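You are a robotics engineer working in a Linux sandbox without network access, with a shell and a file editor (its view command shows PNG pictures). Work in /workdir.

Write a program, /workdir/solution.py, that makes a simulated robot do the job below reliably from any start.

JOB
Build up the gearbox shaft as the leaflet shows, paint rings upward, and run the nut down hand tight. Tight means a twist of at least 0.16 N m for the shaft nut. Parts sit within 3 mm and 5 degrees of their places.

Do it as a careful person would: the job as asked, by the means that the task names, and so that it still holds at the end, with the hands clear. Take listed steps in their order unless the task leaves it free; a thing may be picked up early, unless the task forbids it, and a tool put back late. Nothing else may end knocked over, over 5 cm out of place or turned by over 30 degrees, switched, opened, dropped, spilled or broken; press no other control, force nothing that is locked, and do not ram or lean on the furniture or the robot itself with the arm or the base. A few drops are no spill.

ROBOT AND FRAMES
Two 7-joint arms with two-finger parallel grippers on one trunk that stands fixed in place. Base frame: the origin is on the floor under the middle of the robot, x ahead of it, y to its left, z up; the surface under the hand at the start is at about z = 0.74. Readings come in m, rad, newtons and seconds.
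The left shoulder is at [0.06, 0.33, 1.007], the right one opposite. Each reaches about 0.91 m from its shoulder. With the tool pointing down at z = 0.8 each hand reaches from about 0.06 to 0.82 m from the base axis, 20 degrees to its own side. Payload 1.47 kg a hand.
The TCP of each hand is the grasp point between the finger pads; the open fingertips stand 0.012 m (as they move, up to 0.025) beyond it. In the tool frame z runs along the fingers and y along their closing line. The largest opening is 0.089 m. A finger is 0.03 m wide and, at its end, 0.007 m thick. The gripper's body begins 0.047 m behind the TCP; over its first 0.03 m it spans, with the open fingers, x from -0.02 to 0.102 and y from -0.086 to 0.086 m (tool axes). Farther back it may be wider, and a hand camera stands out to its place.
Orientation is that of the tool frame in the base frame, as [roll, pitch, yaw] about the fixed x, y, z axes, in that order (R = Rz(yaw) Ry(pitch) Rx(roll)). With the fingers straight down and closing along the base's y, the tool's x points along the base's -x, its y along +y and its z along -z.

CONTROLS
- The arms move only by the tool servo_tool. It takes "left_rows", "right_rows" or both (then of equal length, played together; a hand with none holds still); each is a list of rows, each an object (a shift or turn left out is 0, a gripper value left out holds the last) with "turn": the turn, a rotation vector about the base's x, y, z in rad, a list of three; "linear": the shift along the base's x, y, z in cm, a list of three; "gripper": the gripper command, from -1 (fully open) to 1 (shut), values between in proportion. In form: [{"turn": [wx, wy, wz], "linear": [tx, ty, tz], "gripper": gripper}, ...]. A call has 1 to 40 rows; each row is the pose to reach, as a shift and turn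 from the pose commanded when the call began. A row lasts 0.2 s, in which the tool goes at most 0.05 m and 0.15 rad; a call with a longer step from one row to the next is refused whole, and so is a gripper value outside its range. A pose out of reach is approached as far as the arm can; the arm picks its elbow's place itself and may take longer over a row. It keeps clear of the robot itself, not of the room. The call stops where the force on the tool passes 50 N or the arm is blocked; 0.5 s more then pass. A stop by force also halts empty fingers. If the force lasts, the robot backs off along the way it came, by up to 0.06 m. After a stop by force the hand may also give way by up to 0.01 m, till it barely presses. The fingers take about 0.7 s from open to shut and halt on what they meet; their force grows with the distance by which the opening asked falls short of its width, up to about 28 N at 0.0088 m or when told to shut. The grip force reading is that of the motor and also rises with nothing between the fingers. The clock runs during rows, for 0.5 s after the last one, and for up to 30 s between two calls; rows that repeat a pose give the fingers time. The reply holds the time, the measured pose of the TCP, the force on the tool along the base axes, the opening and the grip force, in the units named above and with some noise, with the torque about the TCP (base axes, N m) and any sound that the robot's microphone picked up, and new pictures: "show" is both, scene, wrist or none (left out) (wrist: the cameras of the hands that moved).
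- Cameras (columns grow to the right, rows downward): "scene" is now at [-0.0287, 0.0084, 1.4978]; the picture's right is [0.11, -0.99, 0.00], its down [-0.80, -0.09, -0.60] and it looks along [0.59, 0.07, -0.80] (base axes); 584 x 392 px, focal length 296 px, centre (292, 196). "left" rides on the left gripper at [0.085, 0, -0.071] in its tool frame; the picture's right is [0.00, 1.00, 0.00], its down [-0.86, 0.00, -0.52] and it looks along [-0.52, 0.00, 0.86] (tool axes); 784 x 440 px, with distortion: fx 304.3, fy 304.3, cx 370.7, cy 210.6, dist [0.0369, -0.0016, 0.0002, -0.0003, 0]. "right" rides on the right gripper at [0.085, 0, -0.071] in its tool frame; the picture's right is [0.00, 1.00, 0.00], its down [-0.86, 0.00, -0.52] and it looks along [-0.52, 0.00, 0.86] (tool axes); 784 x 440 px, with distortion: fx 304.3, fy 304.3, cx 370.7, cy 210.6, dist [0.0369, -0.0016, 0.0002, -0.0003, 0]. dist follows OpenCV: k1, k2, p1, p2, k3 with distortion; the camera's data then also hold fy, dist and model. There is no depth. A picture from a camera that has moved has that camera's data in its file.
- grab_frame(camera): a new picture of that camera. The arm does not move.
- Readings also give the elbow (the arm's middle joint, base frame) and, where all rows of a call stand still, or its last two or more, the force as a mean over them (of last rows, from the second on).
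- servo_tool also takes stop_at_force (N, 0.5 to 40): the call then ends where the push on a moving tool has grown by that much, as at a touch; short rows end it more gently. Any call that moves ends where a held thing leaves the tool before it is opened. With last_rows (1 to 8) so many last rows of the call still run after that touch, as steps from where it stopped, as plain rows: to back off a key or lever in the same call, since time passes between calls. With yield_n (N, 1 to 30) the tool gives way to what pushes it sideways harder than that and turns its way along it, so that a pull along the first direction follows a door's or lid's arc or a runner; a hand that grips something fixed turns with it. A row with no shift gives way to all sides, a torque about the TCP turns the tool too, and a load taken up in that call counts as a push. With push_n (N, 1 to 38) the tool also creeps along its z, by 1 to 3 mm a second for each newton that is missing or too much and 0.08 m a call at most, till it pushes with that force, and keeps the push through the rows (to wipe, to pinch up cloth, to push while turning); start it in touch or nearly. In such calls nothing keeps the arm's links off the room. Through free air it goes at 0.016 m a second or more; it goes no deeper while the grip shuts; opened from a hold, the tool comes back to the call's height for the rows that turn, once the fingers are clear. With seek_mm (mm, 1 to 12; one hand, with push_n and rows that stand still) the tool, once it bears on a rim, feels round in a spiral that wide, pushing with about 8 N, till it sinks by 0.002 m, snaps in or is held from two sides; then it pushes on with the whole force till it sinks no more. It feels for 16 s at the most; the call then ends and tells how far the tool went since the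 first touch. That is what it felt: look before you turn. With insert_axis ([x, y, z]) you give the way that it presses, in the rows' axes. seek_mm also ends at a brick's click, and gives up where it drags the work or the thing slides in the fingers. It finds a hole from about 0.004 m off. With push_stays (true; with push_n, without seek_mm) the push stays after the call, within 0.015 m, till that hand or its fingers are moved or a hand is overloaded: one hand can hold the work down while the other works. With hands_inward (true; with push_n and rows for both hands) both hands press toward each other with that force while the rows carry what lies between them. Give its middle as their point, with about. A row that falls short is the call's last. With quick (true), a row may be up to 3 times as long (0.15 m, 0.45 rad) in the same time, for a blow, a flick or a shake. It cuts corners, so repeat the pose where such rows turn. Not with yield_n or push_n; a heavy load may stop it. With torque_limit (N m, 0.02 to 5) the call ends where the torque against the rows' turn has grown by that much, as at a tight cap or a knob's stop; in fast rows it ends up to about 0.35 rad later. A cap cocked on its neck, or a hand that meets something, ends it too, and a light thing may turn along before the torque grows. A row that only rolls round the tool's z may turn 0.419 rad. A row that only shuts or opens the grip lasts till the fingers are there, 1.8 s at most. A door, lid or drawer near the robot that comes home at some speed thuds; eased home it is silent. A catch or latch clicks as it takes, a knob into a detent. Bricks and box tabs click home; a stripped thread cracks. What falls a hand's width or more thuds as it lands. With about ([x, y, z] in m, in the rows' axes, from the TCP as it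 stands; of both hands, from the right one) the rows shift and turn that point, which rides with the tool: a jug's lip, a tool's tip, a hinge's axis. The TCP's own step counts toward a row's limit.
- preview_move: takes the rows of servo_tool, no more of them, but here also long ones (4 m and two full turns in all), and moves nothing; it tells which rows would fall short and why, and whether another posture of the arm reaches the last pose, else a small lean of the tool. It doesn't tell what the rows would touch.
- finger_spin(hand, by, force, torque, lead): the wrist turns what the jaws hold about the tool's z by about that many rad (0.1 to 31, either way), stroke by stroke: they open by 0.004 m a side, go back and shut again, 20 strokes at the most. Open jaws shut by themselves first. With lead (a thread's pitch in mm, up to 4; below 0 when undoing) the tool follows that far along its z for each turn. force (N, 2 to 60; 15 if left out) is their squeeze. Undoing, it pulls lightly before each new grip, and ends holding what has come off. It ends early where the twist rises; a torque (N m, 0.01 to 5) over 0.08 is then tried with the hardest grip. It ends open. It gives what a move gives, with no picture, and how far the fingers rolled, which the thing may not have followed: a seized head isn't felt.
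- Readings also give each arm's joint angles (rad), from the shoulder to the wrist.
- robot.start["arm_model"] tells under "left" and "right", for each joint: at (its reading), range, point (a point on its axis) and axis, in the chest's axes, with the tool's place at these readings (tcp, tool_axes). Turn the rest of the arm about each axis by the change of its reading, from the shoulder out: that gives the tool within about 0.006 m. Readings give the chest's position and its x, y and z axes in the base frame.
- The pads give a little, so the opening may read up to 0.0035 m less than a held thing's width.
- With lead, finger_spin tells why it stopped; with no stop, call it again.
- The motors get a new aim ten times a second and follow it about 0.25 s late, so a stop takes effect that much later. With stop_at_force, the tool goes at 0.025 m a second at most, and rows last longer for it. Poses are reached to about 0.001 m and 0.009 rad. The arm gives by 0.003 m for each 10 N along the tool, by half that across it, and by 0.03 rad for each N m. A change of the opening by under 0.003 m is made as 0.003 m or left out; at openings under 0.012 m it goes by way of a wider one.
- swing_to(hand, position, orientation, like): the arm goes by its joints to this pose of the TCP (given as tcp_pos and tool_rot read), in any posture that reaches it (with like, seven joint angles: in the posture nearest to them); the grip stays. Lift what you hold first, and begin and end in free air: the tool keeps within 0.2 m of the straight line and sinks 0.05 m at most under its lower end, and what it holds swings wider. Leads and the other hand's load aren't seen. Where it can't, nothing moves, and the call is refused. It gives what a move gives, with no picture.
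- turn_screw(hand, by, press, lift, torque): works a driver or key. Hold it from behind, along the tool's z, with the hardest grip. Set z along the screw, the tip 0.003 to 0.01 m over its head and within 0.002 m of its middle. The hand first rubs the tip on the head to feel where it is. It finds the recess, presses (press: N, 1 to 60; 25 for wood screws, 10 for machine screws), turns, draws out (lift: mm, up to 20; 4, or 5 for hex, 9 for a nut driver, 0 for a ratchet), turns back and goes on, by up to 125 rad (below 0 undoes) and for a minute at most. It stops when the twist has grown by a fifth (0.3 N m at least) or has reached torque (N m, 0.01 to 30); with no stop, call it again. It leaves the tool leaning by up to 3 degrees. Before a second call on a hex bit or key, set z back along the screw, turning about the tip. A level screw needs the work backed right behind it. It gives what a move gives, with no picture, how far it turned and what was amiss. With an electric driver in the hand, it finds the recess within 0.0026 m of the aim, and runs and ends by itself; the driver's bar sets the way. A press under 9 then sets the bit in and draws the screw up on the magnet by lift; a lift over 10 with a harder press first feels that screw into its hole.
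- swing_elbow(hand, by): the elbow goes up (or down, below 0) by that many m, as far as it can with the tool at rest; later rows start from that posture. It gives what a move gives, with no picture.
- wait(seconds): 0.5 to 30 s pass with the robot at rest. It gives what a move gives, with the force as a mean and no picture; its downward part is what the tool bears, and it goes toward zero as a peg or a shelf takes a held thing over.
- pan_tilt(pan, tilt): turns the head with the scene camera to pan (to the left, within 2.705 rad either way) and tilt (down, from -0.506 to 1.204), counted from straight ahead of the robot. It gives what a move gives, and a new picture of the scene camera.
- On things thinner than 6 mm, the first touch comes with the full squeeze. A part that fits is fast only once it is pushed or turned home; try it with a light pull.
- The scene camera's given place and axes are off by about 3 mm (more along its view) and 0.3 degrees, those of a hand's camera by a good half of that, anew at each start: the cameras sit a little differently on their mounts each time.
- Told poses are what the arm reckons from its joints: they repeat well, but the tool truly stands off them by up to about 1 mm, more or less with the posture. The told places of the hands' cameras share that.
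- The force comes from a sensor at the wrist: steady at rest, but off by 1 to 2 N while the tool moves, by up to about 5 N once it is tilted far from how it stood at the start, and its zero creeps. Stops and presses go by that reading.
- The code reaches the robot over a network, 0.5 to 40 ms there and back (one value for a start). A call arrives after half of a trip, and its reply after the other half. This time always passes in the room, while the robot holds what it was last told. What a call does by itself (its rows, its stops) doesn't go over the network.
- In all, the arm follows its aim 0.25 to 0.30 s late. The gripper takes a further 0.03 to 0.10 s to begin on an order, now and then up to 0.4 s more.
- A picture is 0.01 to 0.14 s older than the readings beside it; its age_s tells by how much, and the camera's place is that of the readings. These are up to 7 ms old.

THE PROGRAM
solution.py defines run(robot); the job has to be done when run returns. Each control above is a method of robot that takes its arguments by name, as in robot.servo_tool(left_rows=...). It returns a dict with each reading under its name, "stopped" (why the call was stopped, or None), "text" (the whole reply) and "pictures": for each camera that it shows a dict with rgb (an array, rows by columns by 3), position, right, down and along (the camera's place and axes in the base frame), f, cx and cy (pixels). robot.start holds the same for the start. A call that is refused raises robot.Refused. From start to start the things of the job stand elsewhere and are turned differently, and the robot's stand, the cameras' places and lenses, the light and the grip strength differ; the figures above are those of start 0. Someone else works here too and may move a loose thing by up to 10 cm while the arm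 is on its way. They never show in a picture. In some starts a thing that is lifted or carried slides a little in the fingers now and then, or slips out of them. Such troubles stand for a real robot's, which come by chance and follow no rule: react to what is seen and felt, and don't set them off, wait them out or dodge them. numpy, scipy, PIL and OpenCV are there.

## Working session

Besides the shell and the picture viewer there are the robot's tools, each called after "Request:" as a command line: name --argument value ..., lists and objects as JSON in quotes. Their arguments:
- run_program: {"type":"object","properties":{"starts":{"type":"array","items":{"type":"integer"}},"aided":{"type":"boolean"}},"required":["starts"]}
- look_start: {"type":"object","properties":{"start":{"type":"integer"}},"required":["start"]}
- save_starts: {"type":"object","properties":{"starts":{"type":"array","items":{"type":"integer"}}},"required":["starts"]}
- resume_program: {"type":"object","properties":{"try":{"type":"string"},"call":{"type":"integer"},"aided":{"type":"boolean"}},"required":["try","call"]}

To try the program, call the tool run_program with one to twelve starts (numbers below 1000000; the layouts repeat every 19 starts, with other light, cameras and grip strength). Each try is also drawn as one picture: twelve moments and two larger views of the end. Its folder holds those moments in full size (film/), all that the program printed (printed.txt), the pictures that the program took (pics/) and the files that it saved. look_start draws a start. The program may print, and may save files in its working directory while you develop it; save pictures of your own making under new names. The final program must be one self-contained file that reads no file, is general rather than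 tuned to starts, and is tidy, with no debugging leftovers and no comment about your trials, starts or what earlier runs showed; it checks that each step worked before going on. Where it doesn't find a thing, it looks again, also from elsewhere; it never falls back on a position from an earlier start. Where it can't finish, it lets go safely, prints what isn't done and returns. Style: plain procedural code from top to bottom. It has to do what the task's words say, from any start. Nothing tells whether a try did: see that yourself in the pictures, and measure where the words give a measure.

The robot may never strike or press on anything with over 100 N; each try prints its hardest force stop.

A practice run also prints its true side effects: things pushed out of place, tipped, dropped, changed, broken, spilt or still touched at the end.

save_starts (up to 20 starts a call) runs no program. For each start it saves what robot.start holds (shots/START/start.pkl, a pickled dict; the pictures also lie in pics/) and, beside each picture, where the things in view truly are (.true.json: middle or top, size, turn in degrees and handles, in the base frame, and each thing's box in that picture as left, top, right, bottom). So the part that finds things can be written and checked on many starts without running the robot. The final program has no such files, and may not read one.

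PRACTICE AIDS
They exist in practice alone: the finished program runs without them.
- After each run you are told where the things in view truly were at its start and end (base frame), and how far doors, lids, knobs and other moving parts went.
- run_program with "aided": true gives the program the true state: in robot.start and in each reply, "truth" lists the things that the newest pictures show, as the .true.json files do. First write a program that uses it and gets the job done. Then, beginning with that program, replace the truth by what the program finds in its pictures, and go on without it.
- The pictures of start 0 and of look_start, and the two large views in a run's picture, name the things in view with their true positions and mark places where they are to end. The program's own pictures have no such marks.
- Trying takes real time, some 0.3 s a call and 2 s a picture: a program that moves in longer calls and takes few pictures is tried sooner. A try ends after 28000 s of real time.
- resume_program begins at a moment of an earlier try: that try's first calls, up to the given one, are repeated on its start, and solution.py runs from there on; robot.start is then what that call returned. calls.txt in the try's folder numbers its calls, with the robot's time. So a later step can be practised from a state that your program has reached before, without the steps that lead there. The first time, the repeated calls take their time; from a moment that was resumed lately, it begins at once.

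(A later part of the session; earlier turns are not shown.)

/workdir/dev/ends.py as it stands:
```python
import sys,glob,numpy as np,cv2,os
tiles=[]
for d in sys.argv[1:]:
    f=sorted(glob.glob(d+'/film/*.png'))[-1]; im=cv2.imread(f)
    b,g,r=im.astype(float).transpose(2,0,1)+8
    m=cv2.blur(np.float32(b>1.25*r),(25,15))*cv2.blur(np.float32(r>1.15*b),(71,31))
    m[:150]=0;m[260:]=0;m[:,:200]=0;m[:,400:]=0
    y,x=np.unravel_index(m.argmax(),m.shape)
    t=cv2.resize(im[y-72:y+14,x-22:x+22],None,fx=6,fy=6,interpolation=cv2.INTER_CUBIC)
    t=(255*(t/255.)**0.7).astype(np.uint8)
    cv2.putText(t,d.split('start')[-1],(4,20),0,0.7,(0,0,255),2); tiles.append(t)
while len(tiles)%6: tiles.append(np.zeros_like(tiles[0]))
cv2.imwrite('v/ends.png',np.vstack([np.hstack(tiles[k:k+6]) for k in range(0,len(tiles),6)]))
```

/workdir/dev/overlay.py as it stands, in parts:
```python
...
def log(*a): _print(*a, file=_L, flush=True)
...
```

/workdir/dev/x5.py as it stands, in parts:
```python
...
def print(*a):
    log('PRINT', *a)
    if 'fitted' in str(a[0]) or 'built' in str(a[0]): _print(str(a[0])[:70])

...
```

View /workdir/v/ends.png

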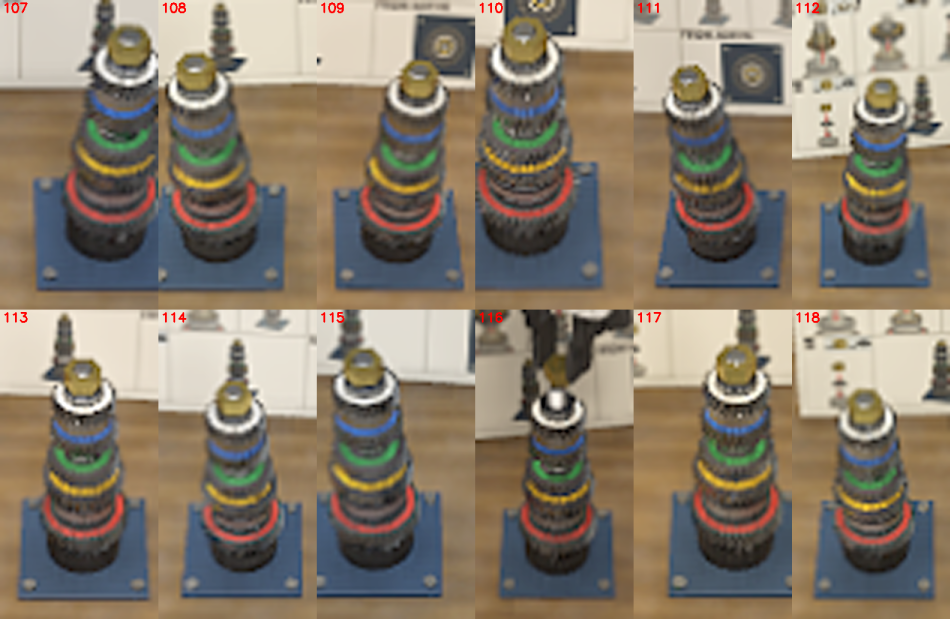

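Request:
run_program --starts '[119,120,121,122,123,124,125,126,127,128,129,135]'

```text
start 119: the program ran to its end; ended at 1429 s after 659 calls; force stops 0; side effects: none; picture: runs/038_start119/film.png
truly, at the start (base frame, m): thrust washer middle [0.49, 0.036, 0.754], turned -83.0 degrees; needle bearing middle [0.531, -0.128, 0.754], turned 31.0 degrees; red-ringed gear middle [0.719, 0.116, 0.754], turned -178.0 degrees; brass synchro ring middle [0.553, -0.495, 0.744], turned 105.0 degrees; synchro hub middle [0.604, 0.209, 0.746], turned 9.0 degrees; shift sleeve middle [0.66, -0.463, 0.752], turned 9.0 degrees; brass synchro ring middle [0.512, 0.171, 0.744], turned -43.0 degrees; needle bearing middle [0.791, -0.061, 0.754], turned -155.0 degrees; yellow-ringed gear middle [0.687, -0.223, 0.754], turned 108.0 degrees; thrust washer middle [0.578, -0.252, 0.754], turned -93.0 degrees; green-ringed gear middle [0.63, 0.409, 0.749], turned 46.0 degrees; spacer tube middle [0.465, -0.272, 0.748], turned 167.0 degrees; blue-ringed gear middle [0.759, 0.028, 0.749], turned -88.0 degrees; ball bearing middle [0.48, 0.337, 0.747], turned 131.0 degrees; white-ringed gear middle [0.532, -0.053, 0.749], turned 74.0 degrees; dark lock washer middle [0.583, -0.329, 0.754], turned -83.0 degrees
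truly, at the end (base frame, m): red-ringed gear middle [0.635, -0.1, 0.804], turned 164.0 degrees; shift sleeve middle [0.635, -0.099, 0.822], turned 41.0 degrees; yellow-ringed gear middle [0.635, -0.1, 0.844], turned 53.0 degrees; green-ringed gear middle [0.635, -0.1, 0.871], turned -20.0 degrees; blue-ringed gear middle [0.635, -0.1, 0.906], turned -106.0 degrees; ball bearing middle [0.636, -0.1, 0.923], turned 83.0 degrees; white-ringed gear middle [0.635, -0.1, 0.939], turned 76.0 degrees; shaft nut middle [0.635, -0.1, 0.961], turned 52.0 degrees
the synchro hub slipped out of the fingers
the ball bearing is not on the shaft
the shaft is built up and its nut is tight

start 120: the program ran to its end; ended at 1320 s after 578 calls; force stops 0; side effects: none; picture: runs/038_start120/film.png
truly, at the start (base frame, m): thrust washer middle [0.461, 0.073, 0.754], turned -77.0 degrees; needle bearing middle [0.684, -0.384, 0.754], turned -73.0 degrees; red-ringed gear middle [0.53, 0.185, 0.754], turned 0.0 degrees; brass synchro ring middle [0.512, -0.398, 0.744], turned -52.0 degrees; synchro hub middle [0.707, 0.008, 0.746], turned -105.0 degrees; shift sleeve middle [0.805, -0.367, 0.752], turned -35.0 degrees; brass synchro ring middle [0.453, 0.298, 0.744], turned 156.0 degrees; needle bearing middle [0.453, -0.021, 0.754], turned 79.0 degrees; yellow-ringed gear middle [0.692, -0.23, 0.754], turned -118.0 degrees; thrust washer middle [0.485, -0.187, 0.754], turned -76.0 degrees; green-ringed gear middle [0.788, 0.25, 0.749], turned 73.0 degrees; spacer tube middle [0.411, -0.189, 0.748], turned 148.0 degrees; blue-ringed gear middle [0.679, 0.107, 0.749], turned 64.0 degrees; ball bearing middle [0.586, 0.362, 0.747], turned 83.0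 degrees; white-ringed gear middle [0.43, 0.187, 0.749], turned 122.0 degrees; dark lock washer middle [0.444, -0.284, 0.754], turned -80.0 degrees
truly, at the end (base frame, m): red-ringed gear middle [0.585, -0.05, 0.804], turned -38.0 degrees; brass synchro ring middle [0.585, -0.05, 0.834], turned -20.0 degrees; shift sleeve middle [0.585, -0.05, 0.822], turned -6.0 degrees; yellow-ringed gear middle [0.585, -0.05, 0.844], turned -157.0 degrees; green-ringed gear middle [0.585, -0.05, 0.871], turned 46.0 degrees; blue-ringed gear middle [0.585, -0.05, 0.906], turned 36.0 degrees; white-ringed gear middle [0.585, -0.05, 0.939], turned 96.0 degrees; shaft nut middle [0.585, -0.05, 0.961], turned -62.0 degrees
the shaft is built up and its nut is tight

start 121: the program ran to its end; ended at 1267 s after 547 calls; force stops 0; side effects: none; picture: runs/038_start121/film.png
truly, at the start (base frame, m): thrust washer middle [0.468, 0.156, 0.754], turned -115.0 degrees; needle bearing middle [0.612, -0.419, 0.754], turned -25.0 degrees; red-ringed gear middle [0.565, 0.141, 0.754], turned 175.0 degrees; brass synchro ring middle [0.518, -0.417, 0.744], turned 44.0 degrees; synchro hub middle [0.704, 0.034, 0.746], turned 99.0 degrees; shift sleeve middle [0.697, -0.139, 0.752], turned 150.0 degrees; brass synchro ring middle [0.675, 0.345, 0.744], turned -96.0 degrees; needle bearing middle [0.68, 0.152, 0.754], turned -88.0 degrees; yellow-ringed gear middle [0.579, -0.307, 0.754], turned -59.0 degrees; thrust washer middle [0.48, -0.133, 0.754], turned -62.0 degrees; green-ringed gear middle [0.524, 0.276, 0.749], turned -15.0 degrees; spacer tube middle [0.393, -0.334, 0.748], turned 148.0 degrees; blue-ringed gear middle [0.603, -0.161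, 0.749], turned 170.0 degrees; ball bearing middle [0.461, 0.058, 0.747], turned 97.0 degrees; white-ringed gear middle [0.42, -0.02, 0.749], turned 96.0 degrees; dark lock washer middle [0.433, -0.245, 0.754], turned -96.0 degrees
truly, at the end (base frame, m): red-ringed gear middle [0.585, 0.0, 0.804], turned -80.0 degrees; shift sleeve middle [0.585, 0.0, 0.822], turned 174.0 degrees; yellow-ringed gear middle [0.585, 0.0, 0.844], turned -16.0 degrees; green-ringed gear middle [0.585, 0.0, 0.871], turned -48.0 degrees; blue-ringed gear middle [0.585, 0.001, 0.906], turned -146.0 degrees; ball bearing middle [0.585, 0.0, 0.923], turned 83.0 degrees; white-ringed gear middle [0.585, 0.0, 0.939], turned 100.0 degrees; shaft nut middle [0.585, 0.0, 0.961], turned 58.0 degrees
the shaft is built up and its nut is tight

start 122: the program ran to its end; ended at 1284 s after 565 calls; force stops 0; side effects: none; picture: runs/038_start122/film.png
truly, at the start (base frame, m): thrust washer middle [0.53, 0.1, 0.754], turned -83.0 degrees; needle bearing middle [0.788, 0.046, 0.754], turned 76.0 degrees; red-ringed gear middle [0.575, 0.235, 0.754], turned -85.0 degrees; brass synchro ring middle [0.618, -0.477, 0.744], turned 80.0 degrees; synchro hub middle [0.769, -0.036, 0.746], turned 6.0 degrees; shift sleeve middle [0.506, -0.102, 0.752], turned -120.0 degrees; brass synchro ring middle [0.479, 0.322, 0.744], turned 113.0 degrees; needle bearing middle [0.648, 0.105, 0.754], turned -21.0 degrees; yellow-ringed gear middle [0.617, -0.305, 0.754], turned -28.0 degrees; thrust washer middle [0.599, -0.202, 0.754], turned -64.0 degrees; green-ringed gear middle [0.762, 0.128, 0.749], turned 60.0 degrees; spacer tube middle [0.502, -0.46, 0.748],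 turned 8.0 degrees; blue-ringed gear middle [0.724, -0.208, 0.749], turned -3.0 degrees; ball bearing middle [0.721, 0.254, 0.747], turned 71.0 degrees; white-ringed gear middle [0.455, 0.222, 0.749], turned -15.0 degrees; dark lock washer middle [0.464, -0.224, 0.754], turned -113.0 degrees
truly, at the end (base frame, m): red-ringed gear middle [0.635, -0.051, 0.804], turned -130.0 degrees; shift sleeve middle [0.635, -0.05, 0.822], turned -112.0 degrees; yellow-ringed gear middle [0.635, -0.05, 0.844], turned 10.0 degrees; green-ringed gear middle [0.635, -0.05, 0.871], turned 35.0 degrees; blue-ringed gear middle [0.635, -0.05, 0.906], turned 23.0 degrees; ball bearing middle [0.635, -0.05, 0.923], turned 37.0 degrees; white-ringed gear middle [0.635, -0.05, 0.939], turned -50.0 degrees; shaft nut middle [0.635, -0.05, 0.961], turned 116.0 degrees
the shaft is built up and its nut is tight

start 123: the program ran to its end; ended at 1320 s after 585 calls; force stops 0; side effects: none; picture: runs/038_start123/film.png
truly, at the start (base frame, m): thrust washer middle [0.462, 0.25, 0.754], turned -96.0 degrees; needle bearing middle [0.712, 0.212, 0.754], turned -58.0 degrees; red-ringed gear middle [0.71, 0.374, 0.754], turned 104.0 degrees; brass synchro ring middle [0.418, -0.289, 0.744], turned 171.0 degrees; synchro hub middle [0.703, 0.052, 0.746], turned -34.0 degrees; shift sleeve middle [0.511, -0.315, 0.752], turned 10.0 degrees; brass synchro ring middle [0.602, 0.495, 0.744], turned 58.0 degrees; needle bearing middle [0.464, 0.052, 0.754], turned -10.0 degrees; yellow-ringed gear middle [0.703, -0.116, 0.754], turned 118.0 degrees; thrust washer middle [0.558, -0.074, 0.754], turned -60.0 degrees; green-ringed gear middle [0.526, 0.341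, 0.749], turned -104.0 degrees; spacer tube middle [0.435, -0.116, 0.748], turned 17.0 degrees; blue-ringed gear middle [0.693, -0.255, 0.749], turned -106.0 degrees; ball bearing middle [0.599, 0.187, 0.747], turned -139.0 degrees; white-ringed gear middle [0.389, 0.158, 0.749], turned -15.0 degrees; dark lock washer middle [0.435, -0.208, 0.754], turned -92.0 degrees
truly, at the end (base frame, m): thrust washer middle [0.585, 0.05, 0.788], turned -114.0 degrees; red-ringed gear middle [0.584, 0.05, 0.804], turned 64.0 degrees; shift sleeve middle [0.586, 0.05, 0.822], turned 48.0 degrees; brass synchro ring middle [0.585, 0.05, 0.834], turned -23.0 degrees; yellow-ringed gear middle [0.585, 0.05, 0.844], turned 109.0 degrees; thrust washer middle [0.585, 0.051, 0.86], turned -42.0 degrees; green-ringed gear middle [0.585, 0.051, 0.871], turned 165.0 degrees; blue-ringed gear middle [0.585, 0.05, 0.906], turned -59.0 degrees; ball bearing middle [0.586, 0.05, 0.923], turned -148.0 degrees; white-ringed gear middle [0.585, 0.05, 0.939], turned -24.0 degrees; shaft nut middle [0.585, 0.05, 0.961], turned 6.0 degrees
the fingers missed the synchro ring
the shaft is built up and its nut is tight

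start 124: the program ran to its end; ended at 1229 s after 545 calls; force stops 0; side effects: none; picture: runs/038_start124/film.png
truly, at the start (base frame, m): thrust washer middle [0.417, 0.26, 0.754], turned -88.0 degrees; needle bearing middle [0.695, 0.044, 0.754], turned -92.0 degrees; red-ringed gear middle [0.638, 0.482, 0.754], turned -20.0 degrees; brass synchro ring middle [0.57, -0.3, 0.744], turned -74.0 degrees; synchro hub middle [0.785, 0.436, 0.746], turned 110.0 degrees; shift sleeve middle [0.606, -0.188, 0.752], turned -161.0 degrees; brass synchro ring middle [0.535, 0.549, 0.744], turned 77.0 degrees; needle bearing middle [0.49, 0.418, 0.754], turned 90.0 degrees; yellow-ringed gear middle [0.706, -0.063, 0.754], turned -100.0 degrees; thrust washer middle [0.453, -0.04, 0.754], turned -87.0 degrees; green-ringed gear middle [0.709, 0.184, 0.749], turned 77.0 degrees; spacer tube middle [0.467, -0.285, 0.748], turned -60.0 degrees; blue-ringed gear middle [0.552, -0.052, 0.749], turned -172.0 degrees; ball bearing middle [0.502, 0.35, 0.747], turned -94.0 degrees; white-ringed gear middle [0.455, 0.142, 0.749], turned 58.0 degrees; dark lock washer middle [0.491, -0.146, 0.754], turned -82.0 degrees
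truly, at the end (base frame, m): red-ringed gear middle [0.584, 0.1, 0.804], turned -65.0 degrees; shift sleeve middle [0.585, 0.1, 0.822], turned -50.0 degrees; brass synchro ring middle [0.585, 0.1, 0.834], turned 21.0 degrees; yellow-ringed gear middle [0.585, 0.101, 0.844], turned -59.0 degrees; thrust washer middle [0.585, 0.1, 0.86], turned -76.0 degrees; green-ringed gear middle [0.585, 0.1, 0.871], turned 130.0 degrees; blue-ringed gear middle [0.585, 0.1, 0.906], turned 163.0 degrees; ball bearing middle [0.585, 0.1, 0.923], turned -169.0 degrees; white-ringed gear middle [0.585, 0.1, 0.939], turned 53.0 degrees; shaft nut middle [0.585, 0.1, 0.961], turned -54.0 degrees
the shaft is built up and its nut is tight

start 125: the program ran to its end; ended at 489 s after 250 calls; force stops 0; side effects: none; picture: runs/038_start125/film.png
truly, at the start (base frame, m): thrust washer middle [0.394, 0.169, 0.754], turned -88.0 degrees; needle bearing middle [0.685, -0.061, 0.754], turned -133.0 degrees; red-ringed gear middle [0.4, 0.412, 0.754], turned 52.0 degrees; brass synchro ring middle [0.343, -0.24, 0.744], turned 90.0 degrees; synchro hub middle [0.672, 0.053, 0.746], turned -95.0 degrees; shift sleeve middle [0.698, -0.399, 0.752], turned 155.0 degrees; brass synchro ring middle [0.556, 0.452, 0.744], turned 99.0 degrees; needle bearing middle [0.577, 0.356, 0.754], turned 159.0 degrees; yellow-ringed gear middle [0.471, -0.378, 0.754], turned -77.0 degrees; thrust washer middle [0.44, -0.17, 0.754], turned -109.0 degrees; green-ringed gear middle [0.567, 0.244, 0.749], turned -5.0 degrees; spacer tube middle [0.371, -0.408, 0.748], turned -159.0 degrees; blue-ringed gear middle [0.553, -0.201, 0.749], turned 168.0 degrees; ball bearing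 middle [0.468, 0.276, 0.747], turned 39.0 degrees; white-ringed gear middle [0.421, -0.053, 0.749], turned -180.0 degrees; dark lock washer middle [0.467, -0.255, 0.754], turned -78.0 degrees
truly, at the end (base frame, m): thrust washer middle [0.394, 0.169, 0.754], turned -88.0 degrees; needle bearing middle [0.685, -0.061, 0.754], turned -133.0 degrees; red-ringed gear middle [0.535, 0.0, 0.804], turned -4.0 degrees; synchro hub middle [0.535, 0.0, 0.831], turned -52.0 degrees; shift sleeve middle [0.698, -0.399, 0.752], turned 155.0 degrees; brass synchro ring middle [0.556, 0.452, 0.744], turned 99.0 degrees; yellow-ringed gear middle [0.471, -0.378, 0.754], turned -77.0 degrees; green-ringed gear middle [0.567, 0.244, 0.749], turned -5.0 degrees; spacer tube middle [0.371, -0.408, 0.748], turned -159.0 degrees; blue-ringed gear middle [0.553, -0.201, 0.749], turned 168.0 degrees; ball bearing middle [0.468, 0.276, 0.747], turned 39.0 degrees; white-ringed gear middle [0.421, -0.053, 0.749], turned -180.0 degrees; dark lock washer middle [0.467, -0.255, 0.754], turned -78.0 degrees; shaft nut middle [0.358, 0.097, 0.747], turned 122.0 degrees
the synchro ring slipped out of the fingers
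the synchro hub does not go down to its seat; not fitted: synchro hub, shift sleeve, synchro ring, needle bearing, yellow gear, thrust washer, green gear, spacer tube, blue gear, ball bearing, white gear, lock washer, shaft nut

start 126: the program ran to its end; ended at 1220 s after 540 calls; force stops 0; side effects: none; picture: runs/038_start126/film.png
truly, at the start (base frame, m): thrust washer middle [0.501, 0.065, 0.754], turned -59.0 degrees; needle bearing middle [0.554, -0.433, 0.754], turned 164.0 degrees; red-ringed gear middle [0.54, 0.177, 0.754], turned 164.0 degrees; brass synchro ring middle [0.473, -0.438, 0.744], turned 31.0 degrees; synchro hub middle [0.726, -0.111, 0.746], turned 90.0 degrees; shift sleeve middle [0.533, -0.593, 0.752], turned 149.0 degrees; brass synchro ring middle [0.403, 0.211, 0.744], turned 172.0 degrees; needle bearing middle [0.462, -0.15, 0.754], turned 79.0 degrees; yellow-ringed gear middle [0.672, -0.395, 0.754], turned 3.0 degrees; thrust washer middle [0.516, -0.274, 0.754], turned -76.0 degrees; green-ringed gear middle [0.701, 0.089, 0.749], turned -40.0 degrees; spacer tube middle [0.439, -0.226, 0.748], turned 13.0 degrees; blue-ringed gear middle [0.613, -0.268, 0.749], turned 59.0 degrees; ball bearing middle [0.602, 0.306, 0.747], turned -169.0 degrees; white-ringed gear middle [0.717, 0.209, 0.749], turned 172.0 degrees; dark lock washer middle [0.425, -0.309, 0.754], turned -101.0 degrees
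truly, at the end (base frame, m): red-ringed gear middle [0.585, -0.1, 0.804], turned 133.0 degrees; brass synchro ring middle [0.585, -0.1, 0.834], turned 68.0 degrees; shift sleeve middle [0.586, -0.1, 0.822], turned -166.0 degrees; yellow-ringed gear middle [0.585, -0.1, 0.844], turned 28.0 degrees; green-ringed gear middle [0.585, -0.1, 0.871], turned -71.0 degrees; blue-ringed gear middle [0.585, -0.1, 0.906], turned 84.0 degrees; ball bearing middle [0.585, -0.1, 0.923], turned 140.0 degrees; white-ringed gear middle [0.585, -0.1, 0.939], turned 131.0 degrees; shaft nut middle [0.585, -0.1, 0.961], turned -6.0 degrees
the shaft is built up and its nut is tight

start 127: the program ran to its end; ended at 1208 s after 547 calls; force stops 0; side effects: none; picture: runs/038_start127/film.png
truly, at the start (base frame, m): thrust washer middle [0.483, 0.24, 0.754], turned -116.0 degrees; needle bearing middle [0.65, 0.133, 0.754], turned -85.0 degrees; red-ringed gear middle [0.479, 0.372, 0.754], turned -105.0 degrees; brass synchro ring middle [0.608, -0.21, 0.744], turned 175.0 degrees; synchro hub middle [0.587, -0.08, 0.746], turned 151.0 degrees; shift sleeve middle [0.35, 0.038, 0.752], turned 89.0 degrees; brass synchro ring middle [0.367, 0.38, 0.744], turned 7.0 degrees; needle bearing middle [0.42, 0.023, 0.754], turned -74.0 degrees; yellow-ringed gear middle [0.456, -0.273, 0.754], turned -24.0 degrees; thrust washer middle [0.388, -0.063, 0.754], turned -59.0 degrees; green-ringed gear middle [0.593, 0.269, 0.749], turned 154.0 degrees; spacer tube middle [0.414, 0.093, 0.748], turned -94.0 degrees; blue-ringed gear middle [0.704, -0.231, 0.749], turned -61.0 degrees; ball bearing middle [0.702, 0.426, 0.747], turned 153.0 degrees; white-ringed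 gear middle [0.34, 0.28, 0.749], turned 44.0 degrees; dark lock washer middle [0.445, -0.161, 0.754], turned -86.0 degrees
truly, at the end (base frame, m): red-ringed gear middle [0.534, 0.1, 0.804], turned -162.0 degrees; shift sleeve middle [0.535, 0.1, 0.822], turned 102.0 degrees; yellow-ringed gear middle [0.534, 0.101, 0.844], turned 16.0 degrees; green-ringed gear middle [0.535, 0.1, 0.871], turned 118.0 degrees; blue-ringed gear middle [0.535, 0.1, 0.906], turned -18.0 degrees; ball bearing middle [0.535, 0.1, 0.923], turned 106.0 degrees; white-ringed gear middle [0.535, 0.1, 0.939], turned 7.0 degrees; shaft nut middle [0.535, 0.1, 0.961], turned 4.0 degrees
the shaft is built up and its nut is tight

start 128: the program ran to its end; ended at 2533 s after 1157 calls; force stops 0; side effects: none; picture: runs/038_start128/film.png
truly, at the start (base frame, m): thrust washer middle [0.369, -0.019, 0.754], turned -83.0 degrees; needle bearing middle [0.349, -0.37, 0.754], turned 113.0 degrees; red-ringed gear middle [0.54, 0.118, 0.754], turned 4.0 degrees; brass synchro ring middle [0.449, -0.482, 0.744], turned -78.0 degrees; synchro hub middle [0.401, -0.107, 0.746], turned 24.0 degrees; shift sleeve middle [0.655, -0.42, 0.752], turned 168.0 degrees; brass synchro ring middle [0.424, 0.09, 0.744], turned 171.0 degrees; needle bearing middle [0.327, -0.102, 0.754], turned 77.0 degrees; yellow-ringed gear middle [0.517, -0.283, 0.754], turned 10.0 degrees; thrust washer middle [0.371, -0.214, 0.754], turned -89.0 degrees; green-ringed gear middle [0.683, 0.13, 0.749], turned 67.0 degrees; spacer tube middle [0.381, -0.445, 0.748], turned -27.0 degrees; blue-ringed gear middle [0.668, -0.061, 0.749], turned 163.0 degrees; ball bearing middle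 [0.73, 0.234, 0.747], turned 70.0 degrees; white-ringed gear middle [0.349, 0.23, 0.749], turned -164.0 degrees; dark lock washer middle [0.504, -0.383, 0.754], turned -113.0 degrees
truly, at the end (base frame, m): red-ringed gear middle [0.535, -0.1, 0.804], turned -59.0 degrees; shift sleeve middle [0.536, -0.099, 0.822], turned -145.0 degrees; yellow-ringed gear middle [0.535, -0.1, 0.844], turned 58.0 degrees; green-ringed gear middle [0.535, -0.1, 0.871], turned 22.0 degrees; blue-ringed gear middle [0.535, -0.1, 0.906], turned -130.0 degrees; ball bearing middle [0.536, -0.099, 0.923], turned 27.0 degrees; white-ringed gear middle [0.535, -0.1, 0.939], turned 162.0 degrees; shaft nut middle [0.535, -0.1, 0.961], turned -4.0 degrees; washer rest middle [0.504, -0.384, 0.748], turned -113.0 degrees
the ball bearing is not on the shaft
what looks like the ball bearing is out of reach
what looks like the ball bearing is out of reach
what looks like the ball bearing is out of reach
what looks like the ball bearing is out of reach
the fingers missed the ball bearing
what looks like the ball bearing is out of reach
what looks like the ball bearing is out of reach
what looks like the ball bearing is out of reach
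the fingers missed the ball bearing
what looks like the ball bearing is out of reach
the fingers missed the ball bearing
what looks like the ball bearing is out of reach
the shaft is built up and its nut is tight

start 129: the program ran to its end; ended at 471 s after 245 calls; force stops 0; side effects: none; picture: runs/038_start129/film.png
truly, at the start (base frame, m): thrust washer middle [0.361, 0.151, 0.754], turned -89.0 degrees; needle bearing middle [0.588, -0.099, 0.754], turned -99.0 degrees; red-ringed gear middle [0.522, 0.474, 0.754], turned -14.0 degrees; brass synchro ring middle [0.369, -0.385, 0.744], turned 54.0 degrees; synchro hub middle [0.345, 0.234, 0.746], turned -66.0 degrees; shift sleeve middle [0.324, -0.057, 0.752], turned 165.0 degrees; brass synchro ring middle [0.412, 0.495, 0.744], turned 30.0 degrees; needle bearing middle [0.517, 0.191, 0.754], turned -59.0 degrees; yellow-ringed gear middle [0.461, -0.249, 0.754], turned -81.0 degrees; thrust washer middle [0.303, -0.152, 0.754], turned -76.0 degrees; green-ringed gear middle [0.544, 0.328, 0.749], turned -132.0 degrees; spacer tube middle [0.559, -0.158, 0.748], turned 66.0 degrees; blue-ringed gear middle [0.616, -0.008, 0.749], turned 160.0 degrees; ball bearing middle [0.357, 0.347, 0.747], turned -117.0 degrees; white-ringed gear middle [0.336, 0.067, 0.749], turned -137.0 degrees; dark lock washer middle [0.37, -0.291, 0.754], turned -75.0 degrees
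truly, at the end (base frame, m): red-ringed gear middle [0.485, 0.0, 0.804], turned -83.0 degrees; brass synchro ring middle [0.369, -0.385, 0.744], turned 54.0 degrees; synchro hub middle [0.485, 0.0, 0.831], turned -108.0 degrees; shift sleeve middle [0.324, -0.057, 0.752], turned 165.0 degrees; needle bearing middle [0.517, 0.191, 0.754], turned -59.0 degrees; yellow-ringed gear middle [0.461, -0.249, 0.754], turned -81.0 degrees; thrust washer middle [0.303, -0.152, 0.754], turned -76.0 degrees; green-ringed gear middle [0.544, 0.328, 0.749], turned -132.0 degrees; spacer tube middle [0.559, -0.158, 0.748], turned 66.0 degrees; blue-ringed gear middle [0.616, -0.008, 0.749], turned 160.0 degrees; ball bearing middle [0.357, 0.347, 0.747], turned -117.0 degrees; white-ringed gear middle [0.336, 0.067, 0.749], turned -137.0 degrees; dark lock washer middle [0.37, -0.291, 0.754], turned -75.0 degrees; shaft nut middle [0.292, -0.221, 0.747], turned 85.0 degrees
the synchro ring slipped out of the fingers
the synchro hub does not go down to its seat; not fitted: synchro hub, shift sleeve, synchro ring, needle bearing, yellow gear, thrust washer, green gear, spacer tube, blue gear, ball bearing, white gear, lock washer, shaft nut

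start 135: the program ran to its end; ended at 1245 s after 545 calls; force stops 0; side effects: none; picture: runs/038_start135/film.png
truly, at the start (base frame, m): thrust washer middle [0.458, 0.122, 0.754], turned -71.0 degrees; needle bearing middle [0.647, 0.149, 0.754], turned -66.0 degrees; red-ringed gear middle [0.745, 0.148, 0.754], turned 92.0 degrees; brass synchro ring middle [0.569, -0.429, 0.744], turned -167.0 degrees; synchro hub middle [0.49, 0.005, 0.746], turned -73.0 degrees; shift sleeve middle [0.659, -0.369, 0.752], turned -8.0 degrees; brass synchro ring middle [0.621, 0.448, 0.744], turned -119.0 degrees; needle bearing middle [0.738, 0.049, 0.754], turned -156.0 degrees; yellow-ringed gear middle [0.693, -0.245, 0.754], turned 143.0 degrees; thrust washer middle [0.487, -0.127, 0.754], turned -85.0 degrees; green-ringed gear middle [0.683, 0.303, 0.749], turned 150.0 degrees; spacer tube middle [0.492, -0.333, 0.748], turned 50.0 degrees; blue-ringed gear middle [0.703, -0.117, 0.749], turned 33.0 degrees; ball bearing middle [0.528, 0.409, 0.747], turned -144.0 degrees; white-ringed gear middle [0.564, 0.281, 0.749], turned -177.0 degrees; dark lock washer middle [0.578, -0.244, 0.754], turned -111.0 degrees
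truly, at the end (base frame, m): red-ringed gear middle [0.634, 0.0, 0.804], turned 71.0 degrees; shift sleeve middle [0.635, 0.0, 0.822], turned 23.0 degrees; yellow-ringed gear middle [0.636, 0.0, 0.844], turned 174.0 degrees; green-ringed gear middle [0.635, 0.0, 0.871], turned 109.0 degrees; blue-ringed gear middle [0.635, 0.0, 0.906], turned 12.0 degrees; ball bearing middle [0.635, 0.0, 0.923], turned 165.0 degrees; white-ringed gear middle [0.635, 0.0, 0.939], turned 132.0 degrees; shaft nut middle [0.635, 0.0, 0.961], turned -120.0 degrees
the shaft is built up and its nut is tight
```

```bash
cd /workdir && cat > dev/l.sh <<'EOF'
#!/bin/bash
# l.sh run from to maxchars
awk -v a="$2" -v b="$3" '$0~a{on=1} on&&$0~b{exit} on' runs/$1/log.txt | grep -v -E 'unw|centre' | sed -E 's/ t [0-9.]+ e .* w ([0-9.]+) j3 [-0-9.]+/ w\1/; s/\[.fingers rolled.*//; s/ +/ /g' | tr '\n' ';' | cut -c1-${4:-1500}; echo
EOF
chmod +x dev/l.sh; for s in 125 129; do dev/l.sh 038_start$s 'STEP synchro ring' 'STEP synchro hub'; done; dev/l.sh 038_start119 'STEP ball' 'STEP white';  dev/l.sh 038_start128 'STEP ball' 'STEP white' 900; python3 dev/ends.py runs/038_start125 runs/038_start129; python3 -c "
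import cv2;i=cv2.imread('v/ends.png');cv2.imwrite('v/ends.png',i[100:,:528])"
```

```text
STEP synchro ring 70.0 t 251.4 real 282 call 142;hover right [ 0.29 -0.32 0.77 0.84 0.75] [-196.48 -237.77 28.16]; seen [ 0.15 -0.15] 1.43 1.42; gripped w0.0528 ;SLIP synchro ring [ -0.21 0.25 239.2 ] 280.7 ng left the tool; the commanded pose is now the measured one;PRINT the synchro ring slipped out of the fingers; PRESS 69.0 w0.048 STOP ;

STEP synchro ring 70.0 t 260.9 real 290 call 145;hover left [0.39 0.43 0.77 0.61 0.75] [-75.41 491.02 28.16]; seen [-0.5 0.5] 1.54 0.89; gripped w0.0536 ; lower 214: 214.2 w0.0536 ;SLIP synchro ring [ 14.56 -2.58 214.79] 288.6 ng left the tool; the commanded pose is now the measured one;PRINT the synchro ring slipped out of the fingers; PRESS 69.3 w0.0476 STOP ;

STEP ball bearing 176.0 t 878.0 real 888 call 448;hover left [0.42 0.01 0.77 0.69 0.75] [-158.05 433.81 29.73]; seen [ 0. -0.5] 1.85 1.84; gripped w0.0467 ; lower 214: 213.3 w0.0467 ; felt shaft left [-0.38 -0.77]; lower 199: 202.5 w0.0467 ; PRESS 18 182.4 w0.0285 ; PRESS 28 175.3 w0.0291 ; PRESS 38 171.1 w0.0435 ; PRESS 38 171.2 w0.0435 ;PRINT the ball bearing is not on the shaft;inspect ball bearing 3 [ 36.22 -236.83 35.53] [ 0.33 0.93 -0.14] -0.24 []; PRESS 176.3 w0.024 STOP ; PRESS 18 175.8 w0.0264 ;SHORT [ -3.2 -1.7 -16.82] [ 0.62 -0.38 0.95 0.9 -0. ] [ 0.62 -0.38 1.01 0.9 -0. ] [ 0.33 0.55 0.07 1.22 -0.04 1.4 -2.22] [];

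STEP ball bearing 176.0 t 842.1 real 862 call 425;hover left [ 0.67 -0.15 0.77 0.67 0.75] [191.8 332.16 29.73]; seen [0. 0.15] 1.43 1.38; gripped w0.046 ; lower 214: 213.6 w0.046 ; felt shaft left [-0.4 0.58];SHORT [ 0.12 -0.54 4.4 ] [ 0.64 -0.74 0.98 0.5 0.75] [ 0.64 -0.74 0.97 0.5 0.75] [ 1.4 0.29 -0.66 1.99 -0.68 0.34 -1.98] []; lower 199: 203.4 w0.046 ;SHORT [ 0.1 0.6 -4.8] [ 0.64 -0.74 0.97 0.51 0.75] [ 0.64 -0.74 0.97 0.51 0.75] [ 1.4 0.29 -0.67 2. -0.69 0.33 -1.97] []; PRESS 18 198.7 w0.0304 ; PRESS 28 174.8 w0.0292 ; PRESS 38 172.8 w0.036 ; PRESS 38 172.9 w0.0356 ;PRINT the ball bearing is not on the shaft;inspect ball bearing 2 [ 336.78 -171.4 45.97] [-0.54 -0.84 0.05] 0.44 [];PRINT what looks like the ball bearing is out of reach;inspect ball bearing 2 [ 333.32 -170.86 43.12] [0.73 0.68 0.05] 0.39 [];PRINT what looks like the ball bearing is out of reach;inspect ball bearing 2 
```

View /workdir/v/ends.png

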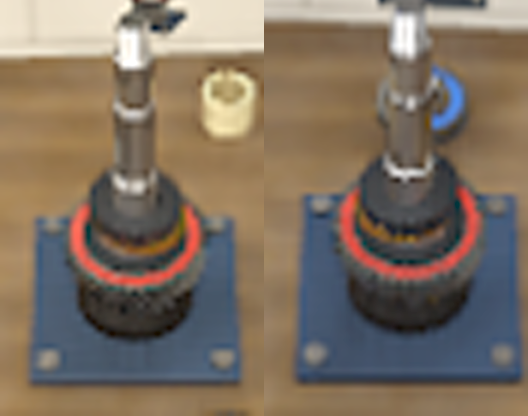

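```bash
cd /workdir && python3 - <<'EOF'
import glob,re
for f in sorted(glob.glob('runs/0[2-3]*/log.txt')):
    s=open(f).read()
    R=re.findall(r'PRESS (\d\d) ([\d.]+) .* w ([\d.]+)',s)
    if R: print(f[5:17],' '.join(f'{a}:{b}/{float(c)*1000:.0f}' for a,b,c in R))
EOF
grep -h SHORT runs/038*/log.txt | cut -c1-170; grep -h SLIP runs/0[23]*/log.txt | sed -E 's/\].*//; s/ +/ /g; s/SLIP //' | tr '\n' ';'
```

```text
022_start18/ 14:201.7/30 18:199.8/30 22:198.2/27 26:185.3/27 30:176.2/27
023_start18/ 14:201.7/30 18:199.8/26 22:199.7/27 26:195.4/28 30:176.5/28
024_start10/ 18:203.9/30 28:196.1/27 38:176.2/29 38:176.1/29
024_start11/ 18:201.6/30 28:191.6/28 38:176.1/29 38:175.9/29
024_start14/ 18:182.0/30 28:175.3/29 38:174.1/35 38:175.3/28
024_start15/ 18:197.9/27 28:175.7/28 38:175.2/28 38:175.2/28
024_start18/ 18:199.7/30 28:178.0/29 38:176.5/22 38:173.6/37
024_start2/l 18:199.0/30 28:176.1/29 38:174.9/34 38:173.8/37
024_start3/l 18:183.5/30 28:176.2/27 38:176.0/28
024_start8/l 18:199.3/26 28:185.7/27 38:175.3/28 38:175.3/28
030_start0/l 18:204.9/30 28:189.0/28 38:176.2/29 38:176.2/29
031_start3/l 18:182.2/30 28:176.1/27 38:176.1/28
033_start10/ 18:199.6/27 28:191.2/29 38:174.2/36 38:175.9/26
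033_start5/l 18:188.4/30 28:176.0/27 38:175.9/28
038_start119 18:182.4/28 28:175.3/29 38:171.1/44 38:171.2/44 18:175.8/26
038_start120 18:200.4/26 28:186.6/27 38:176.2/28 38:176.2/28
038_start121 18:200.5/31 28:192.6/28 38:175.3/29 38:175.3/29
038_start122 18:198.4/29 28:176.8/27 38:176.6/28
038_start123 18:192.6/32 28:175.8/28 38:175.4/29
038_start124 18:199.6/28 28:176.6/29 38:175.8/30 38:175.8/30
038_start126 18:199.5/30 28:176.0/27 38:175.8/30
038_start127 18:186.7/28 28:176.0/28 38:175.9/29
038_start128 18:198.7/30 28:174.8/29 38:172.8/36 38:172.9/36 18:174.4/32 28:174.8/30
038_start135 18:180.7/30 28:175.8/29 38:175.7/30
SHORT [ -3.2   -1.7  -16.82] [ 0.62 -0.38  0.95  0.9  -0.  ] [ 0.62 -0.38  1.01  0.9  -0.  ] [ 0.33  0.55  0.07  1.22 -0.04  1.4  -2.22] []
SHORT [-0.7  -0.38  6.1 ] [ 0.64 -0.63  0.98  0.5   0.75] [ 0.64 -0.63  0.97  0.5   0.75] [ 1.17  0.29 -0.53  1.96 -0.72  0.37 -1.95] []
SHORT [ 0.   0.1 -5.9] [ 0.64 -0.63  0.98  0.51  0.75] [ 0.64 -0.63  0.98  0.51  0.75] [ 1.16  0.29 -0.53  1.96 -0.72  0.36 -1.95] []
SHORT [-0.63  0.37  4.6 ] [ 0.62 -0.56  0.91  0.5   0.75] [ 0.62 -0.56  0.88  0.5   0.75] [ 0.46  0.34  0.14  2.03 -1.35  0.4  -1.43] []
SHORT [-0.89 -0.07 -4.  ] [ 0.62 -0.56  0.9   0.5   0.75] [ 0.54 -0.64  0.93  0.58  0.75] [ 0.5   0.04  0.21  2.3  -1.24  0.46 -1.43] []
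SHORT [ 0.25 -0.32  5.2 ] [ 0.62 -0.56  0.98  0.5   0.75] [ 0.62 -0.56  0.97  0.5   0.75] [ 0.51  0.17  0.11  2.04 -1.02  0.45 -1.76] []
SHORT [ 0.1  0.1 -5.1] [ 0.62 -0.56  0.97  0.5   0.75] [ 0.62 -0.56  0.97  0.5   0.75] [ 0.51  0.18  0.11  2.04 -1.04  0.45 -1.74] []
SHORT [ 0.32 -0.29  4.5 ] [ 0.69 -0.59  0.98  0.5   0.75] [ 0.69 -0.59  0.97  0.5   0.75] [ 0.99  0.41 -0.4   1.78 -0.63  0.4  -2.04] []
SHORT [-0.3 -0.4 -4.1] [ 0.69 -0.59  0.97  0.5   0.75] [ 0.69 -0.59  0.97  0.5   0.75] [ 0.99  0.41 -0.4   1.79 -0.64  0.39 -2.03] []
SHORT [-0.21 -0.12  7.3 ] [ 0.64 -0.45  0.99  3.15  0.  ] [ 0.64 -0.45  0.99  3.15  0.  ] [ 0.36  0.62  0.16  1.1  -0.1   1.42  0.05] []
SHORT [-0.11 -0.12 -5.  ] [ 0.64 -0.45  0.99  3.15 -0.  ] [ 0.64 -0.45  1.    3.15  0.  ] [ 0.36  0.63  0.16  1.09 -0.1   1.43  0.05] []
SHORT [-0.05 -0.75  4.2 ] [ 0.59 -0.49  0.98  0.5   0.75] [ 0.59 -0.49  0.97  0.5   0.75] [ 0.9   0.11 -0.36  2.14 -0.97  0.4  -1.77] []
SHORT [ 0.   0.7 -4.2] [ 0.59 -0.49  0.97  0.5   0.75] [ 0.59 -0.49  0.97  0.5   0.75] [ 0.9   0.12 -0.36  2.14 -0.98  0.41 -1.76] []
SHORT [0.37 0.4  4.33] [ 0.67 -0.69  0.86  0.5   0.75] [ 0.67 -0.69  0.84  0.5   0.75] [ 0.77  0.58 -0.07  1.8  -1.3   0.33 -1.42] []
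SHORT [-1.03 -0.6  -4.5 ] [ 0.68 -0.69  0.84  0.51  0.75] [ 0.67 -0.69  0.85  0.5   0.75] [ 0.77  0.57 -0.07  1.8  -1.29  0.34 -1.44] []
SHORT [ 0.23 -0.13  4.3 ] [ 0.57 -0.41  0.98  0.5   0.75] [ 0.57 -0.41  0.97  0.5   0.75] [ 0.61  0.04 -0.15  2.21 -1.03  0.42 -1.73] []
SHORT [ 0.1  0.  -4. ] [ 0.57 -0.41  0.97  0.5   0.75] [ 0.57 -0.41  0.97  0.5   0.75] [ 0.61  0.04 -0.15  2.21 -1.04  0.42 -1.72] []
SHORT [ 0.38 -0.26  4.4 ] [ 0.68 -0.69  0.98  0.5   0.75] [ 0.68 -0.69  0.97  0.5   0.75] [ 1.08  0.38 -0.39  1.83 -0.67  0.39 -2.01] []
SHORT [-0.3  0.1 -4. ] [ 0.68 -0.69  0.97  0.5   0.75] [ 0.68 -0.69  0.99  0.5   0.75] [ 1.07  0.36 -0.37  1.82 -0.66  0.41 -2.03] []
SHORT [ 0.12 -0.54  4.4 ] [ 0.64 -0.74  0.98  0.5   0.75] [ 0.64 -0.74  0.97  0.5   0.75] [ 1.4   0.29 -0.66  1.99 -0.68  0.34 -1.98] []
SHORT [ 0.1  0.6 -4.8] [ 0.64 -0.74  0.97  0.51  0.75] [ 0.64 -0.74  0.97  0.51  0.75] [ 1.4   0.29 -0.67  2.   -0.69  0.33 -1.97] []
SHORT [ 0.2 -0.3  4.2] [ 0.66 -0.52  0.98  0.5   0.75] [ 0.66 -0.52  0.97  0.5   0.75] [ 0.59  0.3  -0.01  1.87 -0.92  0.46 -1.84] []
SHORT [-0.91  0.28 -4.8 ] [ 0.66 -0.52  0.98  0.51  0.75] [ 0.58 -0.6   1.01  0.58  0.75] [ 0.64  0.03  0.05  2.11 -0.91  0.57 -1.79] []
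needle bearing [-25.56 189.15 243.21;needle bearing [ 55.44 251.05 242.64;ball bearing [-70.22 121.1 163.97;synchro ring [ -70.46 -299.7 64.05;ball bearing [-79.69 264.55 58.18;thrust washer [ 0.3 1.36 243.87;synchro hub [199.6 336.57 42.92;white gear [ 5.19 68.08 243.42;blue gear [121.18 -97.6 46.17;ball bearing [-128.02 346.91 46.08;ball bearing [ -0.24 115.46 96.07;green gear [ 48.08 303.12 45.38;ball bearing [ 4.02 59.63 242.97;spacer tube [ -39.81 -396.06 46.45;synchro ring [-159.82 279.57 70.34;thrust washer [ -88.8 -169.48 58.8 ;synchro ring [-60.25 -98.84 46.34;shift sleeve [135.01 -64.74 45.08;needle bearing [ 79.8 -280.15 69.82;needle bearing [-90.63 184.04 45.71;needle bearing [ 77.36 134.57 46.11;synchro ring [ -67.5 -428.1 45.69;synchro hub [-160.35 0. 12.12;yellow gear [ 38.48 -240.69 46.5 ;spacer tube [-80.83 0.59 243.4 ;red gear [ 2.58 19.07 242.5 ;synchro hub [129.5 46.81 36. ;yellow gear [ -0.05 -115.43 112.79;thrust washer [ -55.37 -148.79 56.8 ;needle bearing [117.69 -1.06 45.9 ;shaft nut [ 7.56 -125.58 46.4 ;red gear [ 81.98 215.05 46. ;synchro hub [-31.99 308.76 46.8 ;spacer tube [-100.58 -57.43 112.61;white gear [-115.59 0.85 71.9 ;shaft nut [ -18.17 -119.01 48.74;thrust washer [-118.54 -38.72 5.29;green gear [-35.12 142.93 46.8 ;synchro hub [ -0.13 115.56 48.07;synchro ring [ -0.21 0.25 239.2 ;synchro ring [ 14.56 -2.58 214.79;
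```

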